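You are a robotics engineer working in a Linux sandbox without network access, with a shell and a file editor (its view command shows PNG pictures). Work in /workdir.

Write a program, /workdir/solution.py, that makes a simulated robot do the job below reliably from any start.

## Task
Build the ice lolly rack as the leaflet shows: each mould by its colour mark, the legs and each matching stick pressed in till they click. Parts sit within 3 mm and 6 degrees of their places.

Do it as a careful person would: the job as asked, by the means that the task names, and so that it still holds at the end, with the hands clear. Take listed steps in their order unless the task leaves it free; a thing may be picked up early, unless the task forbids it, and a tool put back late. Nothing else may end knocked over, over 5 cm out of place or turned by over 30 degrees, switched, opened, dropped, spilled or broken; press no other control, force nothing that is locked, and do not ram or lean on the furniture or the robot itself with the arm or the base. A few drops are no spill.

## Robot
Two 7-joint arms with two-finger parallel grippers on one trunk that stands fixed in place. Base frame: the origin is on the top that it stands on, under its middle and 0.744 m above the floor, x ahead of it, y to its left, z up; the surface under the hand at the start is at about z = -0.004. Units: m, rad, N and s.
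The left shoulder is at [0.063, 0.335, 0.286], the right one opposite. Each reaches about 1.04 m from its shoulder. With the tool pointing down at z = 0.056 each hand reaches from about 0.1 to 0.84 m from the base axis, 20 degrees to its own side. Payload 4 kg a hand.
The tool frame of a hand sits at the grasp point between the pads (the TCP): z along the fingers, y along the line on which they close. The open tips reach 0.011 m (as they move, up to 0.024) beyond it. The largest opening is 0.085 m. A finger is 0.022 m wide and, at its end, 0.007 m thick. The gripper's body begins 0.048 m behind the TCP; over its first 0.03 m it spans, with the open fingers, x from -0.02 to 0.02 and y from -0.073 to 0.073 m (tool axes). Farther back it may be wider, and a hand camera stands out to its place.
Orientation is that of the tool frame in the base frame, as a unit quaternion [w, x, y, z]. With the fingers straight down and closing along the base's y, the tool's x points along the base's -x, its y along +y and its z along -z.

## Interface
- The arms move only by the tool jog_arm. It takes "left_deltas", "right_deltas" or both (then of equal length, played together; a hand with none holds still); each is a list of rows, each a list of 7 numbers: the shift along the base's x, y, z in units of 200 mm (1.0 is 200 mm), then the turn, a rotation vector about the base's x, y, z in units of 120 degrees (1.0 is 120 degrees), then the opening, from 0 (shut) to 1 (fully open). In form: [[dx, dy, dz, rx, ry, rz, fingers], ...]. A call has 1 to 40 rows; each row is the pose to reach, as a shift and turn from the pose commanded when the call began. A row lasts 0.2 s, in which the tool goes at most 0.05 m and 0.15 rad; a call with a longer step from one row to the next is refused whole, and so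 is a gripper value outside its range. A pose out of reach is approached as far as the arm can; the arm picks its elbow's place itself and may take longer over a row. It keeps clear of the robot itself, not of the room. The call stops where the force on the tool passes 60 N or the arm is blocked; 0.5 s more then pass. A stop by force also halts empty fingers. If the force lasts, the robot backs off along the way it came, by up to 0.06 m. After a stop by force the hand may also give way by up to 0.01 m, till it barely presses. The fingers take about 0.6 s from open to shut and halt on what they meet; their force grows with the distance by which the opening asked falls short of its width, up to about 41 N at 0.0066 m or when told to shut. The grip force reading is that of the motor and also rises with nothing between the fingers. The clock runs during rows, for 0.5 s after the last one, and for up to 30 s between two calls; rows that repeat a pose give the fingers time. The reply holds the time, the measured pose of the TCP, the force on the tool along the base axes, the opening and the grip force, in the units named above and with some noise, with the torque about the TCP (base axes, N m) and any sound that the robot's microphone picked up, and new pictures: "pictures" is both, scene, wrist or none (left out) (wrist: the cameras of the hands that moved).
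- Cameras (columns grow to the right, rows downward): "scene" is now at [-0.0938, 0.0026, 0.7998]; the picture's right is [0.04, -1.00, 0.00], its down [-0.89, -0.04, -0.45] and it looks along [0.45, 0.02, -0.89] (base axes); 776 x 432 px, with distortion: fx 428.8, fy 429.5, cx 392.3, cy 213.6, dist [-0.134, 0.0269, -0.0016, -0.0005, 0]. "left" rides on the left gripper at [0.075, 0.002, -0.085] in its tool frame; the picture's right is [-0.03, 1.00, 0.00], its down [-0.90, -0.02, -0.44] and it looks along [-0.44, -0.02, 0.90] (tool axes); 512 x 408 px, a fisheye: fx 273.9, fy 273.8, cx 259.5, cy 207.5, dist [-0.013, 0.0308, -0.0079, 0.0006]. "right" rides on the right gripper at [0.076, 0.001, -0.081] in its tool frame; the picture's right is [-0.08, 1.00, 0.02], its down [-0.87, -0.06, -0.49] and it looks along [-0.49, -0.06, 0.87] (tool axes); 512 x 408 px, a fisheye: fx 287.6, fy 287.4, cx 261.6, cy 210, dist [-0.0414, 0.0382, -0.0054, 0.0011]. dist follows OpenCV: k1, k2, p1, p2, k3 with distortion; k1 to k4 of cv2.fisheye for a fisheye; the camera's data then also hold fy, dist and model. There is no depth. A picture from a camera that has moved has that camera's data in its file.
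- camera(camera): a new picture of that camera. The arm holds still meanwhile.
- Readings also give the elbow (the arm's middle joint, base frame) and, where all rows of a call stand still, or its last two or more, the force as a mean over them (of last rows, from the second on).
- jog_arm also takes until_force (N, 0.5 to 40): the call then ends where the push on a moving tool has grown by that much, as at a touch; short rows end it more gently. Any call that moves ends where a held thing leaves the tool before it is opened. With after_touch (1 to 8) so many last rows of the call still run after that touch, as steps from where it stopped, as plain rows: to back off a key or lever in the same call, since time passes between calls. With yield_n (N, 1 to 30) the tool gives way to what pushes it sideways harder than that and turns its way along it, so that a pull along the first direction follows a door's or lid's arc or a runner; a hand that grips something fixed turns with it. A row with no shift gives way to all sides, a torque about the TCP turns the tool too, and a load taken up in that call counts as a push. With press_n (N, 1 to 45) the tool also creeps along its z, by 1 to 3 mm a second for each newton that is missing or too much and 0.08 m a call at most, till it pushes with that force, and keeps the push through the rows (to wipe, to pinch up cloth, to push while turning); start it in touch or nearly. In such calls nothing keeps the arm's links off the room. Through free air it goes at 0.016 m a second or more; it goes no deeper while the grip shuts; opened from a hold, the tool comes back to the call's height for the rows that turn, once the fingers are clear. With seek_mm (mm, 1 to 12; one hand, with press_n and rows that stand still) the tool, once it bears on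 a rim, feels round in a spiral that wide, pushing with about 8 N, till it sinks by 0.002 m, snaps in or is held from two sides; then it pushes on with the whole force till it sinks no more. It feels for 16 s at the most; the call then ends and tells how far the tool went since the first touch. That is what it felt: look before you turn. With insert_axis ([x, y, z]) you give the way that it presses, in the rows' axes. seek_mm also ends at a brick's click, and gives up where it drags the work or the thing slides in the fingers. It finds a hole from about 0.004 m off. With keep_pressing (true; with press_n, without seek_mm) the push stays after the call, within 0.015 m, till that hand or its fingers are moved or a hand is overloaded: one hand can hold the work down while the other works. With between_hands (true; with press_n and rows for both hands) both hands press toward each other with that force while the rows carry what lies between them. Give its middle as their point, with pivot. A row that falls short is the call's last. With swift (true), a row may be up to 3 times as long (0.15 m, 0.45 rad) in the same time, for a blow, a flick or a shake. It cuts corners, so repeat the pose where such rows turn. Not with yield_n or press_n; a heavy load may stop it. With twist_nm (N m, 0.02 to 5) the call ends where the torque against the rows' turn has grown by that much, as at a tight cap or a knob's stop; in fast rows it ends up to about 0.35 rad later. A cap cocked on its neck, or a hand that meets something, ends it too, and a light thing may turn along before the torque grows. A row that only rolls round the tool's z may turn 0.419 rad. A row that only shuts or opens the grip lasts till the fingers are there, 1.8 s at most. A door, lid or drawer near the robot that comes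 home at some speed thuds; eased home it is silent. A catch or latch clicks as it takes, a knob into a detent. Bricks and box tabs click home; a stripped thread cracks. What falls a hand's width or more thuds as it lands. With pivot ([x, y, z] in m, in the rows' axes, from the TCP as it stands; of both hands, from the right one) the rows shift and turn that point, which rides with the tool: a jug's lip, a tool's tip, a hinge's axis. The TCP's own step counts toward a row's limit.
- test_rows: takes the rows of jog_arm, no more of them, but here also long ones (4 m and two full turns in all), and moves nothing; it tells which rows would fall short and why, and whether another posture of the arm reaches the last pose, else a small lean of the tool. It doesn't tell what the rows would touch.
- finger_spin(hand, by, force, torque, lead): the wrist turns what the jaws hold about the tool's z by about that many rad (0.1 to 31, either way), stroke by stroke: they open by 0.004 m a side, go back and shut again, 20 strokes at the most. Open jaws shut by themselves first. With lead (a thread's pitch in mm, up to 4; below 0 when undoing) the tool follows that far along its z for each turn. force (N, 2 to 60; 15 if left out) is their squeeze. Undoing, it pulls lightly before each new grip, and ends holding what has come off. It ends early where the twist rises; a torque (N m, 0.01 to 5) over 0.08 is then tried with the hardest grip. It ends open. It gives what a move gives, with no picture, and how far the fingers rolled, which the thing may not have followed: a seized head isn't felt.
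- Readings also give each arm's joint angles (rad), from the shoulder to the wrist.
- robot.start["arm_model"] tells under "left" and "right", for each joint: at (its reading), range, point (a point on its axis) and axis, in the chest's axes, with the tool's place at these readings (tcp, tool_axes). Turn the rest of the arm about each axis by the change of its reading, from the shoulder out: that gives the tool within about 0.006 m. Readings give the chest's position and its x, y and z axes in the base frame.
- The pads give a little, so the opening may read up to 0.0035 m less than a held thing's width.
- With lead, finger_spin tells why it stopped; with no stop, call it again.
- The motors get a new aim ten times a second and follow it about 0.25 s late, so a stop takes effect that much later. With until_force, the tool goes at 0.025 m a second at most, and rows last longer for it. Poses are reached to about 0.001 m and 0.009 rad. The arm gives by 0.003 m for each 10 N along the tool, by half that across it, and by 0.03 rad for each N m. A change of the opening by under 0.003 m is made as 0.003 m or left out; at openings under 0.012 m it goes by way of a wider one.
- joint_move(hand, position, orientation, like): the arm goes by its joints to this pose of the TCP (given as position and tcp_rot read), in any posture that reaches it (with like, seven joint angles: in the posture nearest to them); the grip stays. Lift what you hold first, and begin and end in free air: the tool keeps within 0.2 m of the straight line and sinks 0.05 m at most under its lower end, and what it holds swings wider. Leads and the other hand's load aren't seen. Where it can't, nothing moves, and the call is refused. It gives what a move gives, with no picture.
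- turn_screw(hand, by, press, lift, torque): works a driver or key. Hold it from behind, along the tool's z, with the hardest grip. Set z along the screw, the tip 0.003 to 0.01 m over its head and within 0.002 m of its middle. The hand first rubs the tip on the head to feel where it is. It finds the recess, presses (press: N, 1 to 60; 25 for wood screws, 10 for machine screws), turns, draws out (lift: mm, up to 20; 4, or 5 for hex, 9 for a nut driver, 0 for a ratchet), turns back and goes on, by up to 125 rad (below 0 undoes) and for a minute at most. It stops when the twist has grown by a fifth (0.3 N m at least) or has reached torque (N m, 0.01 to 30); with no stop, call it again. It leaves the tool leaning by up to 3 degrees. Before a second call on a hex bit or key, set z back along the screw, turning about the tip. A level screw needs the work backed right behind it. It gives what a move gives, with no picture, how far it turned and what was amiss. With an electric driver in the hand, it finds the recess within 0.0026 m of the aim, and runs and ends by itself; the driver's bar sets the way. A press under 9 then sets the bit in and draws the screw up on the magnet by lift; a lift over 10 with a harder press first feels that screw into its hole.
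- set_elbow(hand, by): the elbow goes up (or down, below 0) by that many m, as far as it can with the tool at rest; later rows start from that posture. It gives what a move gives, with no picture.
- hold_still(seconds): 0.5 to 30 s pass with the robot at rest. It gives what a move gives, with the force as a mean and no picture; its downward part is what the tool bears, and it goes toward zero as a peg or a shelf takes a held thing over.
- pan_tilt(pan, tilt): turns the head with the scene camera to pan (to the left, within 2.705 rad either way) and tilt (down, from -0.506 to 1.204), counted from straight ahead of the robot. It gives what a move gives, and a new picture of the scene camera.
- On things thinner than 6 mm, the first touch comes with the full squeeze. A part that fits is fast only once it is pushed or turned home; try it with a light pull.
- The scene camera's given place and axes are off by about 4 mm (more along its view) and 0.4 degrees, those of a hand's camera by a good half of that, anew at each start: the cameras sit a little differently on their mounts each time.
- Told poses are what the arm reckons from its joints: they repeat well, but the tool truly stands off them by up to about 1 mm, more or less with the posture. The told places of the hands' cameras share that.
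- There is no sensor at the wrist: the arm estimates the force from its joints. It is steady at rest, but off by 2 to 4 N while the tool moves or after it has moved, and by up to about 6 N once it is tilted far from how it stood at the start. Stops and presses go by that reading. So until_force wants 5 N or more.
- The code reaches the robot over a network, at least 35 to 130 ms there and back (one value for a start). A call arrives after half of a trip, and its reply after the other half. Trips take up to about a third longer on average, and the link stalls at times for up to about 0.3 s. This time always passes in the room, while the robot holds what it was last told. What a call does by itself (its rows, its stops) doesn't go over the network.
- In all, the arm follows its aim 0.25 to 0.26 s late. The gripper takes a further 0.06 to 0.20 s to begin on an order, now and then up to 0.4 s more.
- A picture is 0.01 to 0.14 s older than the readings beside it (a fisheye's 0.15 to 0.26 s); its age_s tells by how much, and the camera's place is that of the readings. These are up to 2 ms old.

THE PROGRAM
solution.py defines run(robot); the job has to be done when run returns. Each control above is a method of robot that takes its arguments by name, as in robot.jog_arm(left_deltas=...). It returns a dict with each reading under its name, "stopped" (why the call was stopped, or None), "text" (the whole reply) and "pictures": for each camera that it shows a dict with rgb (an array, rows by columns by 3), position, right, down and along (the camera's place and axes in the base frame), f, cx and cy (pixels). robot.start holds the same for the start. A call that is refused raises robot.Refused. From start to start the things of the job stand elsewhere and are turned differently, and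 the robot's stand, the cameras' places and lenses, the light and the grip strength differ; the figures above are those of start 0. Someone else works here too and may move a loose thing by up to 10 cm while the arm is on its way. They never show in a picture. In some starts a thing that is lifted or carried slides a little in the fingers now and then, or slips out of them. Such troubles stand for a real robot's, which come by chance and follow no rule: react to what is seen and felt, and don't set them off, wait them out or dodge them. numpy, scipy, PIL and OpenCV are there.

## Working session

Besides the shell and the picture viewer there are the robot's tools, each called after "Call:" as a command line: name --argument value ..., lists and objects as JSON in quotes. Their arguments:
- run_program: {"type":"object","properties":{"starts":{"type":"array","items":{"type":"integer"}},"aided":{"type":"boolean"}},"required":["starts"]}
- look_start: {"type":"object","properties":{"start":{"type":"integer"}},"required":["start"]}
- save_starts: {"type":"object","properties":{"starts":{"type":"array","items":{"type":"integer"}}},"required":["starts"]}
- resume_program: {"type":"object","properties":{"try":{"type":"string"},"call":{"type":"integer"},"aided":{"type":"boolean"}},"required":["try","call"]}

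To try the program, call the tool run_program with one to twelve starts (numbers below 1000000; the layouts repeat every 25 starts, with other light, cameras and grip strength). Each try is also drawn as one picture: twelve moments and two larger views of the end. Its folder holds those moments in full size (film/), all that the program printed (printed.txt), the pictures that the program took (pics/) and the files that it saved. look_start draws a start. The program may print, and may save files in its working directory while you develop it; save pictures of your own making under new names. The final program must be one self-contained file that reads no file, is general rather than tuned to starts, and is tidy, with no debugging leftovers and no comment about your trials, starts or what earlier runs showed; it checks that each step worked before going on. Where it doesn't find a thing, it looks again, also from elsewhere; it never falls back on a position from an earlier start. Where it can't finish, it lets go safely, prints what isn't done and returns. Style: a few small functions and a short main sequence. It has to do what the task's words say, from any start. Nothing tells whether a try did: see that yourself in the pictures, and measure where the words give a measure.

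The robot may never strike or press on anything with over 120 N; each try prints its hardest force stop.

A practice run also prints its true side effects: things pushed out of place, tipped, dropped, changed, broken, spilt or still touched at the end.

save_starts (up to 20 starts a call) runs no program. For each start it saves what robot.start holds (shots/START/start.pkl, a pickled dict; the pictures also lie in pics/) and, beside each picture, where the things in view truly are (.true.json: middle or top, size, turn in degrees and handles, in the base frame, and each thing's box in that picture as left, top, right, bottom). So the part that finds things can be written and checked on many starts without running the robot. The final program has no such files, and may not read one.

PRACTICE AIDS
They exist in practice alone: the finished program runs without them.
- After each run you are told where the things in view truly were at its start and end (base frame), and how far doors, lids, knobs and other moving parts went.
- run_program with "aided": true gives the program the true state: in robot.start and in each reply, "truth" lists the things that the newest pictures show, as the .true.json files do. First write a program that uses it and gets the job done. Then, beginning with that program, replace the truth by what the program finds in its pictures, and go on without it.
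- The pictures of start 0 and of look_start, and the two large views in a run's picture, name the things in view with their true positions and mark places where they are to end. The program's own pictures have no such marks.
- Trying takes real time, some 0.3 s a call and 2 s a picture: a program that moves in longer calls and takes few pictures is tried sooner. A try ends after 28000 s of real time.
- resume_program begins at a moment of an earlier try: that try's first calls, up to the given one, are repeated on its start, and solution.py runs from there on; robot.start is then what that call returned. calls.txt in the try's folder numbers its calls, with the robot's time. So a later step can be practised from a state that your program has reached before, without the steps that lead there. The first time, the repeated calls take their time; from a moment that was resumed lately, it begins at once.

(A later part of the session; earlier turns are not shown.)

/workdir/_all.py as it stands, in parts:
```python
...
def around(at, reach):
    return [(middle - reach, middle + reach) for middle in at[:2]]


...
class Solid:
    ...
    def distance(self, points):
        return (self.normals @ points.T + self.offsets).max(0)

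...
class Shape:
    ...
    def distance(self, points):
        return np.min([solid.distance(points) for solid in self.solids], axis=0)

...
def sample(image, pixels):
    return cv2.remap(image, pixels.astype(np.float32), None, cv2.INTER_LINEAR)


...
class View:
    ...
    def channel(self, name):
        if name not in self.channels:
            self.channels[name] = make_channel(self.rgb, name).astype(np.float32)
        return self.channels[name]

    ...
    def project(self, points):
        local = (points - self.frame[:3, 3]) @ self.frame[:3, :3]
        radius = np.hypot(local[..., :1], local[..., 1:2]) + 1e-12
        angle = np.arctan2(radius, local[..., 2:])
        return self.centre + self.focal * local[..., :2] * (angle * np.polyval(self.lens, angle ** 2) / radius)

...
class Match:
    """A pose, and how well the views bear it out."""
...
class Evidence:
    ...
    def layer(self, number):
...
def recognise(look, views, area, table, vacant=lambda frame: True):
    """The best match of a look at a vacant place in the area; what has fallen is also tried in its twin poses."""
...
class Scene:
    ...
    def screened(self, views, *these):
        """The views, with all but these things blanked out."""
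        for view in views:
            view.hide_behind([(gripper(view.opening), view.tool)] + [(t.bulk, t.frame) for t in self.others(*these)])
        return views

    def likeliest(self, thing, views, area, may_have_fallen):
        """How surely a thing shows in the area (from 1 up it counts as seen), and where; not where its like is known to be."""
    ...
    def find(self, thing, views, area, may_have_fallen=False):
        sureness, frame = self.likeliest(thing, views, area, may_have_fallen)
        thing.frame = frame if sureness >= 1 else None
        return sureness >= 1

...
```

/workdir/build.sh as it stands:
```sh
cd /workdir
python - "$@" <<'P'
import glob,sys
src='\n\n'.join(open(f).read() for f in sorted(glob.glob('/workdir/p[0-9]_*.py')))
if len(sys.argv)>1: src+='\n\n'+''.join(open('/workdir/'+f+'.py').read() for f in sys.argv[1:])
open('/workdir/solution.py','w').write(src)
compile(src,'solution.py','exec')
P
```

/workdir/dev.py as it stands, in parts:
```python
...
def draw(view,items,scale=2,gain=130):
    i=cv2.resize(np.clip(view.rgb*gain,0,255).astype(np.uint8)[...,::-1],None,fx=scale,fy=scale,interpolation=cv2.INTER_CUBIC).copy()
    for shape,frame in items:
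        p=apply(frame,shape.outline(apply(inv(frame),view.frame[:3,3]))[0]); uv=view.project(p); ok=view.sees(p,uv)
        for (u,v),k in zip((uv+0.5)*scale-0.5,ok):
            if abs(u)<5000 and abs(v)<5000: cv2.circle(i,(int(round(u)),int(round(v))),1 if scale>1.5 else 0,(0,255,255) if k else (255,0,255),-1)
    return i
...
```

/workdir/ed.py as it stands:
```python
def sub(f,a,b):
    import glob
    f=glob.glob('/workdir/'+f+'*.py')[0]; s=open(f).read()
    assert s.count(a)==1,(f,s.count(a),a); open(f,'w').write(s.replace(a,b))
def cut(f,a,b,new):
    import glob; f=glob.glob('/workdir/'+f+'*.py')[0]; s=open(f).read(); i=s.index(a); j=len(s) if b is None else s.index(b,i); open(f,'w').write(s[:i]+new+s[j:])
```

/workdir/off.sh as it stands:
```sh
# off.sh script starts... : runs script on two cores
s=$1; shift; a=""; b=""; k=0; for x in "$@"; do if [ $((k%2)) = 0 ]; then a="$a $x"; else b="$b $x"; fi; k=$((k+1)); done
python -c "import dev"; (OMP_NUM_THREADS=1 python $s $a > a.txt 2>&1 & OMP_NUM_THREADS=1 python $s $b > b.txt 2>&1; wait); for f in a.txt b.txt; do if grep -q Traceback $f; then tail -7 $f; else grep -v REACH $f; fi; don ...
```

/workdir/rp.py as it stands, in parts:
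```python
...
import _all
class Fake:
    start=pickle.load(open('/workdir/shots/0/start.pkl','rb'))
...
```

```bash
cd /workdir && for r in 028 031 032 033; do for d in runs/${r}_*; do a=$(stat -c %Y $d/v017.pkl); b=$(stat -c %Y $d/ground.pkl); s=$(stat -c %Y $d/solution.py); echo -n "$((a-s))+$((b-a)) "; done; echo; done; grep -h "recognise\|base" runs/033_start805/log.txt | cut -c1-60,100-200 | awk '{print $3,$4,$5,$NF}' | tr '\n' '|'; cat p2_*.py
```

```text
147+486 140+454 162+452 148+411 156+487 -1799075705+0 148+443 155+445 154+374 147+473 147+483 143+443 
112+544 111+543 112+493 114+577 115+495 115+512 112+531 119+563 117+555 116+552 113+522 110+535 
126+705 128+650 135+676 127+755 126+717 130+762 135+757 126+760 126+713 125+755 126+610 123+760 
120+903 118+887 125+911 126+903 114+898 111+926 118+909 120+938 110+793 112+878 128+900 133+898 
base 1.0767086804327328 (346.8,-159.4,11.0 86.7|base 1.0749311517961337 (347.1,-159.6,11.5 86.6|recognise stick stand (461.4,1|recognise mould stand (425.5,-|recognise plate sup 37.6s|recognise leg sup 13.4s|recognise leg sup 10.9s|recognise teal mould 21.5s|recognise teal stick 21.8s|recognise teal stick 18.5s|recognise teal mould 22.1s|recognise blue mould 24.7s|recognise blue stick (395.2,31|recognise blue stick (395.2,31|recognise blue mould 21.0s|recognise purple mould 19.9s|recognise purple stick (580.5,|recognise purple stick (580.5,|recognise purple mould 19.2s|recognise pink mould 21.8s|recognise pink stick (338.8,63|recognise pink stick (338.8,63|recognise pink mould 20.2s|recognise red mould 21.4s|recognise red stick 18.4s|recognise red stick 20.2s|recognise red mould 22.8s|recognise orange mould 22.1s|recognise orange stick 30.0s|recognise orange stick 31.1s|recognise orange mould 24.3s|recognise yellow mould 19.8s|recognise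 yellow stick 18.7s|recognise yellow stick 17.5s|recognise yellow mould 16.7s|recognise green mould 20.6s|recognise green stick 17.7s|recognise green stick 14.5s|recognise green mould 19.2s|# ---------------------------------------------------------------- pictures

def sample(image, pixels):
    return cv2.remap(image, pixels.astype(np.float32), None, cv2.INTER_LINEAR)


def make_channel(rgb, name):
    """A picture of how much each pixel looks like what the name says."""
    if name in ("white", "shiny"):
        return rgb.min(2)
    if name == "dark":
        return -rgb.max(2)
    if name == "relief":
        light = np.log(rgb.min(2) + 0.15)
        return np.clip(4 * (cv2.GaussianBlur(light, (0, 0), 0.8) - cv2.GaussianBlur(light, (0, 0), 4)), -0.5, 0.5)
    hue, saturation, value = cv2.split(cv2.cvtColor(cv2.GaussianBlur(rgb, (0, 0), 0.7), cv2.COLOR_RGB2HSV))
    purity = saturation * value / (value + 0.1)
    if name in ("plain", "blank"):      # what is blank is plain and light
        rough = np.maximum(np.tanh(np.hypot(*np.gradient(np.log(value + 0.15))) / 0.05), purity > 0.3)
        return -np.maximum(rough, np.clip(3.5 - 5 * value, 0, name == "blank"))
    off = np.abs(wrap(hue - HUES[name], 360))
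    rival = np.min([np.abs(wrap(hue - HUES[other], 360)) for other in HUES if other != name], axis=0)
    return purity * np.clip((rival - off) / 8 + 0.75, 0, 1) * np.clip((35 - off) / 10, 0, 1)


class View:
    """A fisheye picture, its camera's pose and how far each ray is free of known things."""

    COARSE = 4

    def __init__(self, picture, tool, opening):
        self.tool, self.opening, self.channels = tool, opening, {}
        axes = Rotation.from_matrix(np.column_stack([picture[way] for way in ("right", "down", "along")]))
        self.frame = self.told = pose(picture["position"], axes.as_rotvec())
        self.focal = np.array([picture["f"], picture["fy"]])
        self.centre = np.array([picture["cx"], picture["cy"]])
        self.lens = np.append(np.asarray(picture["dist"])[3::-1], 1)
        rgb = picture["rgb"].astype(np.float32)
        lit = rgb[::4, ::4].reshape(-1, 3)
        lit = lit[lit.mean(1) >= np.median(lit.mean(1))] + 1e-3
        self.rgb = (rgb / np.median(lit / lit.mean(1, keepdims=True), axis=0) / np.median(lit)).astype(np.float32)
        rows, columns = np.mgrid[:rgb.shape[0]:self.COARSE, :rgb.shape[1]:self.COARSE]
        self.rays = self.directions(np.dstack([columns, rows]) + (self.COARSE - 1) / 2)
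        self.hide_behind([])

    def channel(self, name):
        if name not in self.channels:
            self.channels[name] = make_channel(self.rgb, name).astype(np.float32)
        return self.channels[name]

    def directions(self, pixels):
        flat = (pixels - self.centre) / self.focal
        angle = radius = norm(flat, axis=-1, keepdims=True)
        for _ in range(6):
            angle = radius / np.polyval(self.lens, angle ** 2)
        return np.concatenate([unit(flat) * np.sin(angle), np.cos(angle)], -1)

    def project(self, points):
        local = (points - self.frame[:3, 3]) @ self.frame[:3, :3]
        radius = np.hypot(local[..., :1], local[..., 1:2]) + 1e-12
        angle = np.arctan2(radius, local[..., 2:])
        return self.centre + self.focal * local[..., :2] * (angle * np.polyval(self.lens, angle ** 2) / radius)

    def depth(self, shape, frame, grown=0.0):
        """How far each ray goes till it meets a shape; inf where it misses."""
        local = inv(frame) @ self.frame
        eye, rays = local[:3, 3], self.rays @ local[:3, :3].T
        near = eye @ eye - (rays @ eye) ** 2 < (shape.radius + 5 * MM) ** 2
        depth = np.full(near.shape, np.inf, np.float32)
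        for solid in shape.solids:
            depth[near] = np.minimum(depth[near], solid.hit(eye, rays[near], grown))
        return depth

    def hide_behind(self, bodies):
        self.free = np.where(self.rays[..., 2] > 0.55, 10, 0).astype(np.float32)
        self.free[[0, -1]] = self.free[:, [0, -1]] = 0
        for shape, frame in bodies:
            self.free = np.minimum(self.free, self.depth(shape, frame, 3 * MM) + 5 * MM)

    def sees(self, points, pixels):
        column, row = np.moveaxis(np.clip(pixels / self.COARSE, 0, np.array(self.free.shape[::-1]) - 1), -1, 0)
        return norm(points - self.frame[:3, 3], axis=-1) < self.free[row.astype(int), column.astype(int)]


# ---------------------------------------------------------------- matching shapes

@dataclass
class Look:
    """How a thing shows in pictures, and the ways in which it may rest."""

    shape: Shape
    rests: list
    channel: str = "white"      # in which its outline shows
    cue: str = "relief"         # in which it is searched for
    step: float = 2 * MM        # of the search
    period: float = np.pi       # of its turns about the vertical
    tilt: float = 0.0           # how far it may lean from a rest
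    guesses: int = 12           # how many of the search's finds are matched closely
    enough: float = 0.45        # the support from which it counts as found
    probes: list = None         # points where the cue is high, and low
    marks: dict = field(default_factory=dict)
    twins: list = field(default_factory=list)   # turns after which it looks much the same

    def __post_init__(self):
        if self.probes is None:
            samples = self.shape.samples[np.linspace(0, len(self.shape.samples) - 1, 80).astype(int)]
            self.probes = [samples[:, 0] + by * samples[:, 4] for by in (-2 * MM, 1.5 * self.step)]


@dataclass
class Match:
    """A pose, and how well the views bear it out."""

    frame: np.ndarray
    share: float = 0    # of the outline's points that lie on edges
    hits: int = 0       # their number
    seen: int = 0       # the most points in sight in one view

    @property
    def support(self):
        return self.share * self.seen / (self.seen + 10)


def match_edges(shape, frame, view, channel, reach):
    """For each outline point in sight: its place, its pull on the picture, the gap to the nearest edge."""
    points, along, out = shape.outline(apply(inv(frame), view.frame[:3, 3]))
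    points = apply(frame, points)
    pixels = view.project(points)
    seen = view.sees(points, pixels)
    if not seen.any():
        return np.zeros((0, 3)), np.zeros((0, 3)), np.zeros(0)
    points, pixels = points[seen], pixels[seen]
    slopes = (view.project(points[:, None] + 1e-5 * np.eye(3)) - pixels[:, None]) / 1e-5
    along, out = (np.einsum("ni,nij->nj", way[seen] @ frame[:3, :3].T, slopes) for way in (along, out))
    normal = unit(along[:, ::-1] * (1, -1))
    normal *= np.where((normal * out).sum(1) < 0, -1, 1)[:, None]
    steps = np.arange(-reach - 3, reach + 3.1, 0.5)
    profile = sample(view.channel(channel), pixels[:, None] + steps[:, None] * normal[:, None])
    fall = cv2.GaussianBlur(profile[:, :-2] - profile[:, 2:], (5, 1), 1.0)
    inside, outside = profile[:, :-12], profile[:, 12:]
    drop = inside - outside
    if channel == "shiny":      # in glare, either side may be the brighter one
        fall, drop = np.abs(fall), np.abs(drop)
    valid = drop > (np.maximum(0.12, outside / 2) if channel in HUES else 0.06)
    score = fall[:, 5:-5] * valid * np.exp(-(steps[6:-6] / reach) ** 2)
    best, each = score.argmax(1) + 5, np.arange(len(points))
    before, peak, after = (fall[each, best + k] for k in (-1, 0, 1))
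    gap = steps[best + 1] + np.clip(0.25 * (after - before) / np.maximum(2 * peak - before - after, 1e-6), -1, 1)
    return points, np.einsum("nij,nj->ni", slopes, normal), np.where(score.max(1) > 0.01, gap, 1e3)


def fit(shape, frame, views, channel, slack, reaches=(8, 6, 4, 3, 2, 2), axes=np.eye(3)):
    """Moves a shape onto its edges in the views.

    slack: how far it may shift along the axes, turn about them, and grow.
    """
    slack, moved = np.append(slack, 0.3), np.zeros(8)
    for reach in reaches:
        edges = [match_edges(shape, frame, view, channel, reach) for view in views]
        points, pull, gap = map(np.concatenate, zip(*edges))
        if len(gap) < 10:
            return Match(frame)
        arm = points - frame[:3, 3]
        slopes = np.column_stack([pull @ axes, np.cross(arm, pull) @ axes, (arm * pull).sum(1), np.ones(len(gap))])
        slopes, step = slopes * slack, np.zeros(8)
        for width in (1.5 * reach, reach, 0.75 * reach):
            weighted = slopes.T * np.clip(1 - ((gap - slopes @ step) / width) ** 2, 0, 1) ** 2 / reach
            step = np.linalg.solve(weighted @ slopes + np.eye(8), weighted @ gap - moved)
        moved[:7] += step[:7]
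        shift, turn, (growth, _) = np.split(step * slack, (3, 6))
        frame = moved_to(pose(turn=axes @ turn) @ frame @ np.diag([1 + growth] * 3 + [1]), frame[:3, 3] + axes @ shift)
    on_edge = np.abs(gap - slopes @ step) < np.maximum(1.2, 0.8 * MM * norm(pull, axis=1))
    share = on_edge.mean() * (min(1, blank_share(shape, frame, views) / 0.7) if channel == "shiny" and shape.solids else 1)
    return Match(frame, share, on_edge.sum(), max(len(edge[0]) for edge in edges))


class Evidence:
    """What the views show of a channel on a grid over an area, layer by layer."""

    def __init__(self, views, channel, area, step, border):
        self.views, self.channel, self.step, self.layers = views, channel, step, {}
        self.border = int(border / step) + 2
        self.xs, self.ys = (np.arange(low - self.border * step, high + (self.border + 1) * step, step)
                            for low, high in area)

    def layer(self, number):
        if number not in self.layers:
            points = np.stack(np.broadcast_arrays(self.xs[:, None], self.ys, self.step * number), -1)
            total, count = 0, 0.5
            for view in self.views:
                pixels = view.project(points)
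                weight = view.sees(points, pixels) * (0.35 / norm(points - view.frame[:3, 3], axis=-1)) ** 2
                total, count = total + weight * sample(view.channel(self.channel), pixels), count + weight
            self.layers[number] = (total / count).astype(np.float32)
        return self.layers[number]

    def mean_at(self, points):
        """The mean over the points, for each shift of them to a place in the area."""
        rows, columns = len(self.xs) - 2 * self.border, len(self.ys) - 2 * self.border
        total = np.zeros((rows, columns), np.float32)
        for row, column, layer in np.rint(points / self.step + (self.border, self.border, 0)).astype(int):
            total += self.layer(layer)[row:row + rows, column:column + columns]
        return total / len(points)

    def peaks(self, inside, outside, rest, yaws, count):
        """The shifts and turns of a resting shape at which its inside stands out most, with their scores."""
        best = turns = -1.0
        for yaw in yaws:
            frame = level((0, 0, 0), yaw) @ rest
            score = self.mean_at(apply(frame, inside)) - self.mean_at(apply(frame, outside))
            best, turns = np.maximum(score, best), np.where(score > best, yaw, turns)
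        for _ in range(count):
            row, column = np.unravel_index(best.argmax(), best.shape)
            at = self.xs[row + self.border], self.ys[column + self.border], 0
            yield best[row, column], level(at, turns[row, column]) @ rest
            cv2.circle(best, (int(column), int(row)), int(0.02 / self.step), -1, -1)


def marks_seen(marks, frame, views):
    """How clearly the views show the colour marks of a thing at that pose."""
    total = 0
    for view, (colour, at) in product(views, marks.items()):
        point = apply(frame, [[at]])
        pixel = view.project(point)
        total += (view.sees(point, pixel) * sample(view.channel(colour), pixel)).item()
    return total


def colour_covered(look, frame, views):
    """By how many patches of the views a shape at that pose covers more of its colour than of others."""
    total = 0
    for view in views:
        shade = cv2.resize(view.channel(look.channel), view.free.shape[::-1])
        total += (np.minimum(shade[view.depth(look.shape, frame) < view.free] / 0.15, 2) - 1).sum()
    return total


def blank_share(shape, frame, views):
    """The share of a shape's image that is blank in the views; what is hidden of it counts a little against that."""
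    blank = total = 1e-6
    for view in views:
        depth = view.depth(shape, frame, -MM)
        shade = cv2.resize(view.channel("blank"), depth.shape[::-1])
        blank += (shade[depth < view.free] > -0.45).sum()
        total += 0.75 * (depth < view.free).sum() + 0.25 * np.isfinite(depth).sum()
    return blank / total


def recognise(look, views, area, table, vacant=lambda frame: True):
    """The best match of a look at a vacant place in the area; what has fallen is also tried in its twin poses."""
    def best_of(guesses):
        slack = (0.01, 0.01, 0.003, look.tilt, look.tilt, 0.2, 0)
        matches = [(score, fit(look.shape, frame, views, look.channel, slack)) for score, frame in guesses]
        if look.cue in HUES:
            matches = [(colour_covered(look, match.frame, views), match) for _, match in matches]
        elif look.channel == "shiny":
            matches = [(match.hits, match) for _, match in matches]
        return max(matches, key=lambda pair: (vacant(pair[1].frame), pair[0] * pair[1].support ** 2))[1]

    radius = norm(np.vstack(look.probes), axis=1).max()
    evidence = Evidence(views, look.cue, area, look.step, radius)
    yaws = np.arange(-look.period / 2, look.period / 2, 2 * look.step / radius)
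    count = max(4, look.guesses // len(look.rests))
    peaks = [peak for rest in look.rests for peak in evidence.peaks(*look.probes, raised(rest, table), yaws, count)]
    best = best_of(sorted(peaks, key=lambda peak: (vacant(peak[1]), peak[0]))[-look.guesses:])
    if look.twins and (tilt_of(best.frame) > 0.6 or look.cue not in HUES):
        best = best_of((1, best.frame @ twin) for twin in look.twins)
    best.frame = max(best.frame, best.frame @ level((0, 0, 0), np.pi), key=lambda frame: marks_seen(look.marks, frame, views))
    return beststat: cannot statx 'runs/028_start315/v017.pkl': No such file or directory
stat: cannot statx 'runs/028_start315/ground.pkl': No such file or directory
```

```bash
cd /workdir && sed -n 80,209p p1_core.py; grep -n "sees(\|\.free\|Evidence(" p*.py | cut -c1-170
```

```text
def between(start, end, share):
    shift, turn = change(start, end)
    return moved_to(pose(turn=turn * share) @ start, start[:3, 3] + shift * share)


def apart(one, other):
    return norm(one[:3, 3] - other[:3, 3])


def around(at, reach):
    return [(middle - reach, middle + reach) for middle in at[:2]]


# ---------------------------------------------------------------- shapes, given in mm

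def ring(length, width, z, at=(0, 0), radius=0):
    """Corners of a level, rounded rectangle, counter-clockwise."""
    corners = []
    for quarter, (sx, sy) in enumerate(((1, 1), (-1, 1), (-1, -1), (1, -1))):
        for angle in (quarter + np.linspace(0, 1, 4 if radius else 1)) * np.pi / 2:
            corners.append((at[0] + sx * (length / 2 - radius) + radius * np.cos(angle),
                            at[1] + sy * (width / 2 - radius) + radius * np.sin(angle), z))
    return np.array(corners)


def oval(length, width, *heights):
    """Corners of a level, squarish ellipse at each of the heights."""
    angles = np.linspace(0, 2 * np.pi, 20, endpoint=False)
    circle = np.column_stack([np.cos(angles), np.sin(angles)])
    corners = circle / norm(circle, 3, axis=1, keepdims=True) * (length / 2, width / 2)
    return np.array([(x, y, z) for z in heights for x, y in corners])


def box(length, width, bottom, top, at=(0, 0)):
    return np.vstack([ring(length, width, z, at) for z in (bottom, top)])


def edge_samples(start, end, face, other_face, outward):
    """Rows of: a point on the edge, its direction, the two faces' normals, the way out."""
    count = int(np.ceil(norm(end - start) / (3 * MM)))
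    direction = unit(end - start)
    return [(start + (end - start) * (k + 0.5) / count, direction, face, other_face, outward) for k in range(count)]


class Solid:
    """A convex body."""

    def __init__(self, corners):
        self.hull = ConvexHull(corners)
        planes = np.unique(self.hull.equations.round(6), axis=0)
        self.normals, self.offsets = planes[:, :3], planes[:, 3:]

    def distance(self, points):
        return (self.normals @ points.T + self.offsets).max(0)

    def hit(self, eye, rays, grown=0.0):
        """How far each ray goes till it enters the body; inf if it misses."""
        slope = self.normals @ rays.T + 1e-12
        reach = (grown - self.offsets - self.normals @ eye[:, None]) / slope
        enter = np.where(slope < 0, reach, 0).max(0)
        return np.where((0 < enter) & (enter < np.where(slope > 0, reach, np.inf).min(0)), enter, np.inf)

    def edges(self):
        hull, rows = self.hull, []
        for face, neighbours in enumerate(hull.neighbors):
            for corner, other in enumerate(neighbours):
                a, b = hull.equations[[face, other], :3]
                if face < other and a @ b < 0.999:
                    rows += edge_samples(*hull.points[np.delete(hull.simplices[face], corner)], a, b, unit(a + b))
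        return rows


class Shape:
    """Convex bodies, and the rims of bright level faces (holes run clockwise).

    Of angular bodies, the edges within the outline show as well.
    """

    def __init__(self, scale, bodies=(), rims=(), angular=False):
        self.solids, self.angular = [Solid(corners * scale * MM) for corners in bodies], angular
        up = np.array([0, 0, 1.0])
        groups = [[row for rim in rims for a, b in zip(rim, np.roll(rim, -1, 0))
                   for row in edge_samples(a * scale * MM, b * scale * MM, up, -up, unit(np.cross(b - a, up)))]]
        groups += [solid.edges() for solid in self.solids]
        self.samples = np.array(sum(groups, []))
        self.owner = np.repeat(np.arange(len(groups)) - 1, [len(group) for group in groups])
        self.radius = norm(self.samples[:, 0], axis=1).max()

    @cached_property
    def points(self):
        return np.vstack([self.samples[::3, 0]] + [solid.hull.points for solid in self.solids])

    def distance(self, points):
        return np.min([solid.distance(points) for solid in self.solids], axis=0)

    def gap(self, other, frame):
        """The distance to another shape at that pose in this one's frame; below 0 if they overlap."""
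        return min(self.distance(apply(frame, other.points)).min(), other.distance(apply(inv(frame), self.points)).min())

    def outline(self, eye):
        """Points, directions and ways out of the outline seen from the eye."""
        sight = self.samples[:, 0] - eye
        faces = ((self.samples[:, 2:4] * sight[:, None]).sum(2) < 0).sum(1)
        shown = (faces > 0) if self.angular else (faces == 1)
        samples, owner, sight = self.samples[shown], self.owner[shown], sight[shown]
        limit = np.where((owner < 0) | self.angular, norm(sight, axis=1) + np.where(owner < 0, -MM, MM), 1e3)
        free = np.ones(len(samples), bool)
        for k, solid in enumerate(self.solids):
            free &= (owner == k) | (solid.hit(eye, unit(sight)) > limit)
        return samples[free, 0], samples[free, 1], samples[free, 4]


def tip_reach(opening):
    """How far the finger tips reach beyond the TCP at an opening."""
    return np.sqrt(0.05715 ** 2 - (opening / 2 - 0.005) ** 2) - 0.0325


@lru_cache(maxsize=None)
def gripper_in_mm(opening):
    half, tip = opening / 2, tip_reach(opening * MM) / MM
    finger = [(22, half, half + 7, tip - 37, tip), (18, half + 7, half + 14, tip - 40, tip - 5),
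              (40, half + 1, half + 32, tip - 60, tip - 38), (40, 10, 62 + half / 6, -95, tip - 55)]
    fingers = [box(length, outer - inner, back, front, (0, side * (inner + outer) / 2))
               for length, inner, outer, back, front in finger for side in (1, -1)]
    palm, camera = box(72, 88, -140, -63), box(34, 32, -118, -80, (86, 0))
    return Shape(1, fingers + [palm, camera, box(125, 92, -185, -140, (17, 0)), oval(100, 100, -350, -185)])


def gripper(opening):
    return gripper_in_mm(round(opening / MM))
p2_search.py:75:        self.free = np.where(self.rays[..., 2] > 0.55, 10, 0).astype(np.float32)
p2_search.py:76:        self.free[[0, -1]] = self.free[:, [0, -1]] = 0
p2_search.py:78:            self.free = np.minimum(self.free, self.depth(shape, frame, 3 * MM) + 5 * MM)
p2_search.py:80:    def sees(self, points, pixels):
p2_search.py:81:        column, row = np.moveaxis(np.clip(pixels / self.COARSE, 0, np.array(self.free.shape[::-1]) - 1), -1, 0)
p2_search.py:82:        return norm(points - self.frame[:3, 3], axis=-1) < self.free[row.astype(int), column.astype(int)]
p2_search.py:129:    seen = view.sees(points, pixels)
p2_search.py:192:                weight = view.sees(points, pixels) * (0.35 / norm(points - view.frame[:3, 3], axis=-1)) ** 2
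p2_search.py:225:        total += (view.sees(point, pixel) * sample(view.channel(colour), pixel)).item()
p2_search.py:233:        shade = cv2.resize(view.channel(look.channel), view.free.shape[::-1])
p2_search.py:234:        total += (np.minimum(shade[view.depth(look.shape, frame) < view.free] / 0.15, 2) - 1).sum()
p2_search.py:244:        blank += (shade[depth < view.free] > -0.45).sum()
p2_search.py:245:        total += 0.75 * (depth < view.free).sum() + 0.25 * np.isfinite(depth).sum()
p2_search.py:261:    evidence = Evidence(views, look.cue, area, look.step, radius)
p5_scene.py:216:        evidence = Evidence(self.screened(views), "plain", self.beside_base(0.6, 0.7), 4 * MM, 0)
p6_grips.py:172:    grip = best_grip(scene, part, scene.free_hands)
p7_job.py:15:        grip, at = best_grip(scene, part, scene.free_hands), part.frame[:3, 3]
p7_job.py:24:    if strayed or not best_grip(scene, part, scene.free_hands).hand:
p7_job.py:84:    spot = scene.free_spot(part, [hand] if part.stands else [hand, scene.left])
p7_job.py:275:            if best_grip(scene, part, scene.free_hands).hand:
```

```bash
cd /workdir && cat > e21.py <<'E'
from ed import sub, cut
cut('p2','    def sees(self, points, pixels):','\n\n# ---------------------------------------------------------------- matching','''    def distance(self, points):
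        return norm(points - self.frame[:3, 3], axis=-1)

    def sees(self, pixels, distances):
        patches = np.float32(pixels).reshape(len(pixels), -1, 2) / self.COARSE - 0.5
        return distances < cv2.remap(self.free, patches, None, cv2.INTER_NEAREST).reshape(distances.shape)
''')
sub('p2','seen = view.sees(points, pixels)','seen = view.sees(pixels, view.distance(points))')
sub('p2','view.sees(point, pixel) *','view.sees(pixel, view.distance(point)) *')
cut('p2','    def layer(self, number):','    def mean_at','''    def layer(self, number):
        """The weighted mean of the views; only every fourth row and column is projected, the rest is interpolated."""
        if number not in self.layers:
            xs, ys = (values[::4] + 1.5 * self.step for values in (self.xs, self.ys))
            points = np.stack(np.broadcast_arrays(xs[:, None], ys, self.step * number), -1)
            total, count = 0, 0.5
            for view in self.views:
                pixels, distances = (cv2.resize(np.float32(coarse), None, fx=4, fy=4)
                                     for coarse in (view.project(points), view.distance(points)))
                weight = view.sees(pixels, distances) * (0.35 / distances) ** 2
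                total, count = total + weight * sample(view.channel(self.channel), pixels), count + weight
            self.layers[number] = (total / count)[:len(self.xs), :len(self.ys)]
        return self.layers[number]

''')
sub('p2','''            return Match(frame)
''','''            return Match(frame)
        views = [view for view, edge in zip(views, edges) if len(edge[0])]
''')
E
python e21.py; sed -i 's/ok=view.sees(p,uv)/ok=view.sees(uv,view.distance(p))/' dev.py; PROF=1 python sy.py 033_start805 | cut -c1-150
```

```text
         15094429 function calls (15089620 primitive calls) in 84.945 seconds

   Ordered by: cumulative time
   List reduced from 417 to 28 due to restriction <28>

   ncalls  tottime  percall  cumtime  percall filename:lineno(function)
        1    0.000    0.000   84.950   84.950 /workdir/sy.py:4(survey)
        1    0.000    0.000   84.750   84.750 /workdir/_all.py:1129(survey)
       56    0.005    0.000   74.793    1.336 /workdir/_all.py:467(recognise)
        8    0.000    0.000   53.327    6.666 /workdir/_all.py:991(find_pair)
       66    0.015    0.000   50.166    0.760 /workdir/_all.py:469(best_of)
      870    1.569    0.002   44.826    0.052 /workdir/_all.py:366(fit)
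    51916    9.177    0.000   41.424    0.001 /workdir/_all.py:338(match_edges)
       22    0.000    0.000   41.385    1.881 /workdir/_all.py:986(find)
       22    0.001    0.000   41.385    1.881 /workdir/_all.py:972(likeliest)
19243/14475    0.023    0.000   23.554    0.002 {built-in method builtins.sorted}
       16    0.001    0.000   23.530    1.471 /workdir/_all.py:995(<lambda>)
      810    0.456    0.001   21.257    0.026 /workdir/_all.py:423(peaks)
    17262    9.519    0.001   20.496    0.001 /workdir/_all.py:415(mean_at)
        2    0.001    0.000   16.730    8.365 /workdir/_all.py:1080(measure_base)
    51916    4.970    0.000   15.895    0.000 /workdir/_all.py:179(outline)
    16090    5.931    0.000   13.078    0.001 /workdir/_all.py:275(depth)
   191125   10.164    0.000   12.163    0.000 /workdir/_all.py:135(hit)
  1372451    1.002    0.000   10.937    0.000 /workdir/_all.py:401(layer)
       33    0.008    0.000    8.553    0.259 /workdir/_all.py:966(screened)
      552    0.091    0.000    8.514    0.015 /workdir/_all.py:285(hide_behind)
   954788    8.304    0.000    8.304    0.000 {method 'reduce' of 'numpy.ufunc' objects}
   127837    7.367    0.000    7.367    0.000 {remap}
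   113393    4.914    0.000    6.818    0.000 /workdir/_all.py:269(project)
    61477    0.073    0.000    6.371    0.000 /workdir/_all.py:214(sample)
      528    0.158    0.000    6.041    0.011 /workdir/_all.py:447(colour_covered)
    70453    0.159    0.000    4.146    0.000 /workdir/_all.py:257(channel)
      221    0.180    0.001    3.970    0.018 /workdir/_all.py:218(make_channel)


033_start805 98s []
```

```bash
cd /workdir && cat > e22.py <<'E'
from ed import sub, cut
sub('p5','''        views = self.screened(views)
        for part in sorted(areas, key=lambda part: -recognise(part.look, views, areas[part], self.table).support):
''','''        for part in sorted(areas, key=lambda part: -self.likeliest(part, views, areas[part])[0]):
''')
sub('p5','def likeliest(self, thing, views, area, may_have_fallen):','def likeliest(self, thing, views, area, may_have_fallen=False):')
sub('p5','''    def find(self, thing, views, area, may_have_fallen=False):
        sureness, frame = self.likeliest(thing, views, area, may_have_fallen)
''','''    def find(self, thing, views, area):
        sureness, frame = self.likeliest(thing, views, area)
''')
sub('p5','around(thing.frame[:3, 3], 0.12), False)','around(thing.frame[:3, 3], 0.12))')
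sub('p5','''        look, views = thing.look, self.screened(views, thing)
''','''        self.robot.hold_still(seconds=0.5)      # keeps the link to the robot alive through a long search
        look, views = thing.look, self.screened(views, thing)
''')
sub('p5','''        self.hands = self.left, self.right =''','''        self.robot = robot
        self.hands = self.left, self.right =''')
sub('p7','scene.left.robot.Refused','scene.robot.Refused')
E
python e22.py; grep -n "\.find(" p*.py | cut -c1-140; sed -i "s/^class Fake:/class Fake:\n    hold_still=staticmethod(lambda **k: None)/" rp.py; (time sh off.sh sy.py $(cat lay.txt)) > /tmp/sy.out 2>&1; cat /tmp/sy.out
```

```text
p5_scene.py:113:            self.find(part, views, areas[part])
p5_scene.py:118:            self.find(leg, views, self.beside_base(-0.1, 0.55))
p5_scene.py:249:        if not self.find(leaflet, views, ((0.3, 0.8), (-0.5, 0.5))):
p5_scene.py:263:        self.find(stands[0], views, self.beside_base(-0.15, 0.55))
p5_scene.py:264:        self.find(stands[1], views, self.beside_base(0.55, -0.15))
p5_scene.py:265:        self.find(self.plate, views, self.beside_base(0.55, 0))
Still running in the background as job /tmp/bash_jobs.1000/68aee38462ba (pid 15270).
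```

```bash
cat /tmp/sy.out
```

```text
031_start600 80s []
031_start602 79s []
027_start204 80s []
030_start506 75s []
031_start608 73s []
031_start610 67s []
027_start212 71s []
031_start614 78s []
028_start316 74s []
028_start318 69s []
030_start520 71s []
028_start322 74s []
030_start524 71s []
031_start601 76s []
027_start203 86s ['teal mould:10']
031_start605 87s []
025_start207 71s []
027_start209 75s []
030_start511 69s []
031_start613 70s []
030_start515 73s []
031_start617 75s []
031_start619 72s []
031_start621 72s []
031_start623 68s []

real	16m17.445s
user	30m51.979s
sys	0m4.931s
```

```bash
cd /workdir && grep "teal mould" runs/027_start203/log.txt runs/033_start803/log.txt | head -8 | cut -c1-220; sh build.sh debug && cp p[1-7]_*.py bak/; rm -rf runs/033_*/pics
```

```text
runs/027_start203/log.txt:[83 150]   recognise teal mould  sup 0.38 seen 99 (354.2,-326.3,92.5 yaw 173.2 tilt 0.1) err [ 0.2 -1.2 -2.4] dyaw -1.8 truetilt 0 age 0 12.7s
runs/027_start203/log.txt:[83 150]   recognise teal mould  sup 0.38 seen 99 (354.2,-326.3,92.5 yaw 173.2 tilt 0.1) err [ 0.2 -1.2 -2.4] dyaw -1.8 truetilt 0 age 0 12.2s
runs/027_start203/log.txt:[204 419] BUILD_IN teal mould
runs/027_start203/log.txt:[204 419]   grip teal mould right (350.1,-325.8,104.1 yaw -6.8 tilt 170.2) w 25.9 cost 0.32 crowd 0.04 out [0. 0.] 0 seat at [  0.   0. -12.] 0.0s
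runs/027_start203/log.txt:[213 434]   fit inspect teal mould sup 0.83 seen 48 moved [-0.6  1.2  1.9] [-0.  -0.   2.2] err [-0.4  0.  -0.5] dyaw 0.4 truetilt 0 age 0
runs/027_start203/log.txt:[213 434]   grip teal mould right (349.5,-324.7,106.0 yaw -4.6 tilt 170.2) w 25.9 cost 0.32 crowd 0.04 out [0. 0.] 0 seat at [  0.   0. -12.] 0.0s
runs/027_start203/log.txt:[218 447]   grasped teal mould 0.0255 expected 0.0259
runs/027_start203/log.txt:[227 464]   fit line_up teal mould sup 0.67 seen 32 moved [0.1 0.2 0.9] [-0.  0.  0.] err [-0.3  0.1  0.4] dyaw 0.1 truetilt 0 age 0
```

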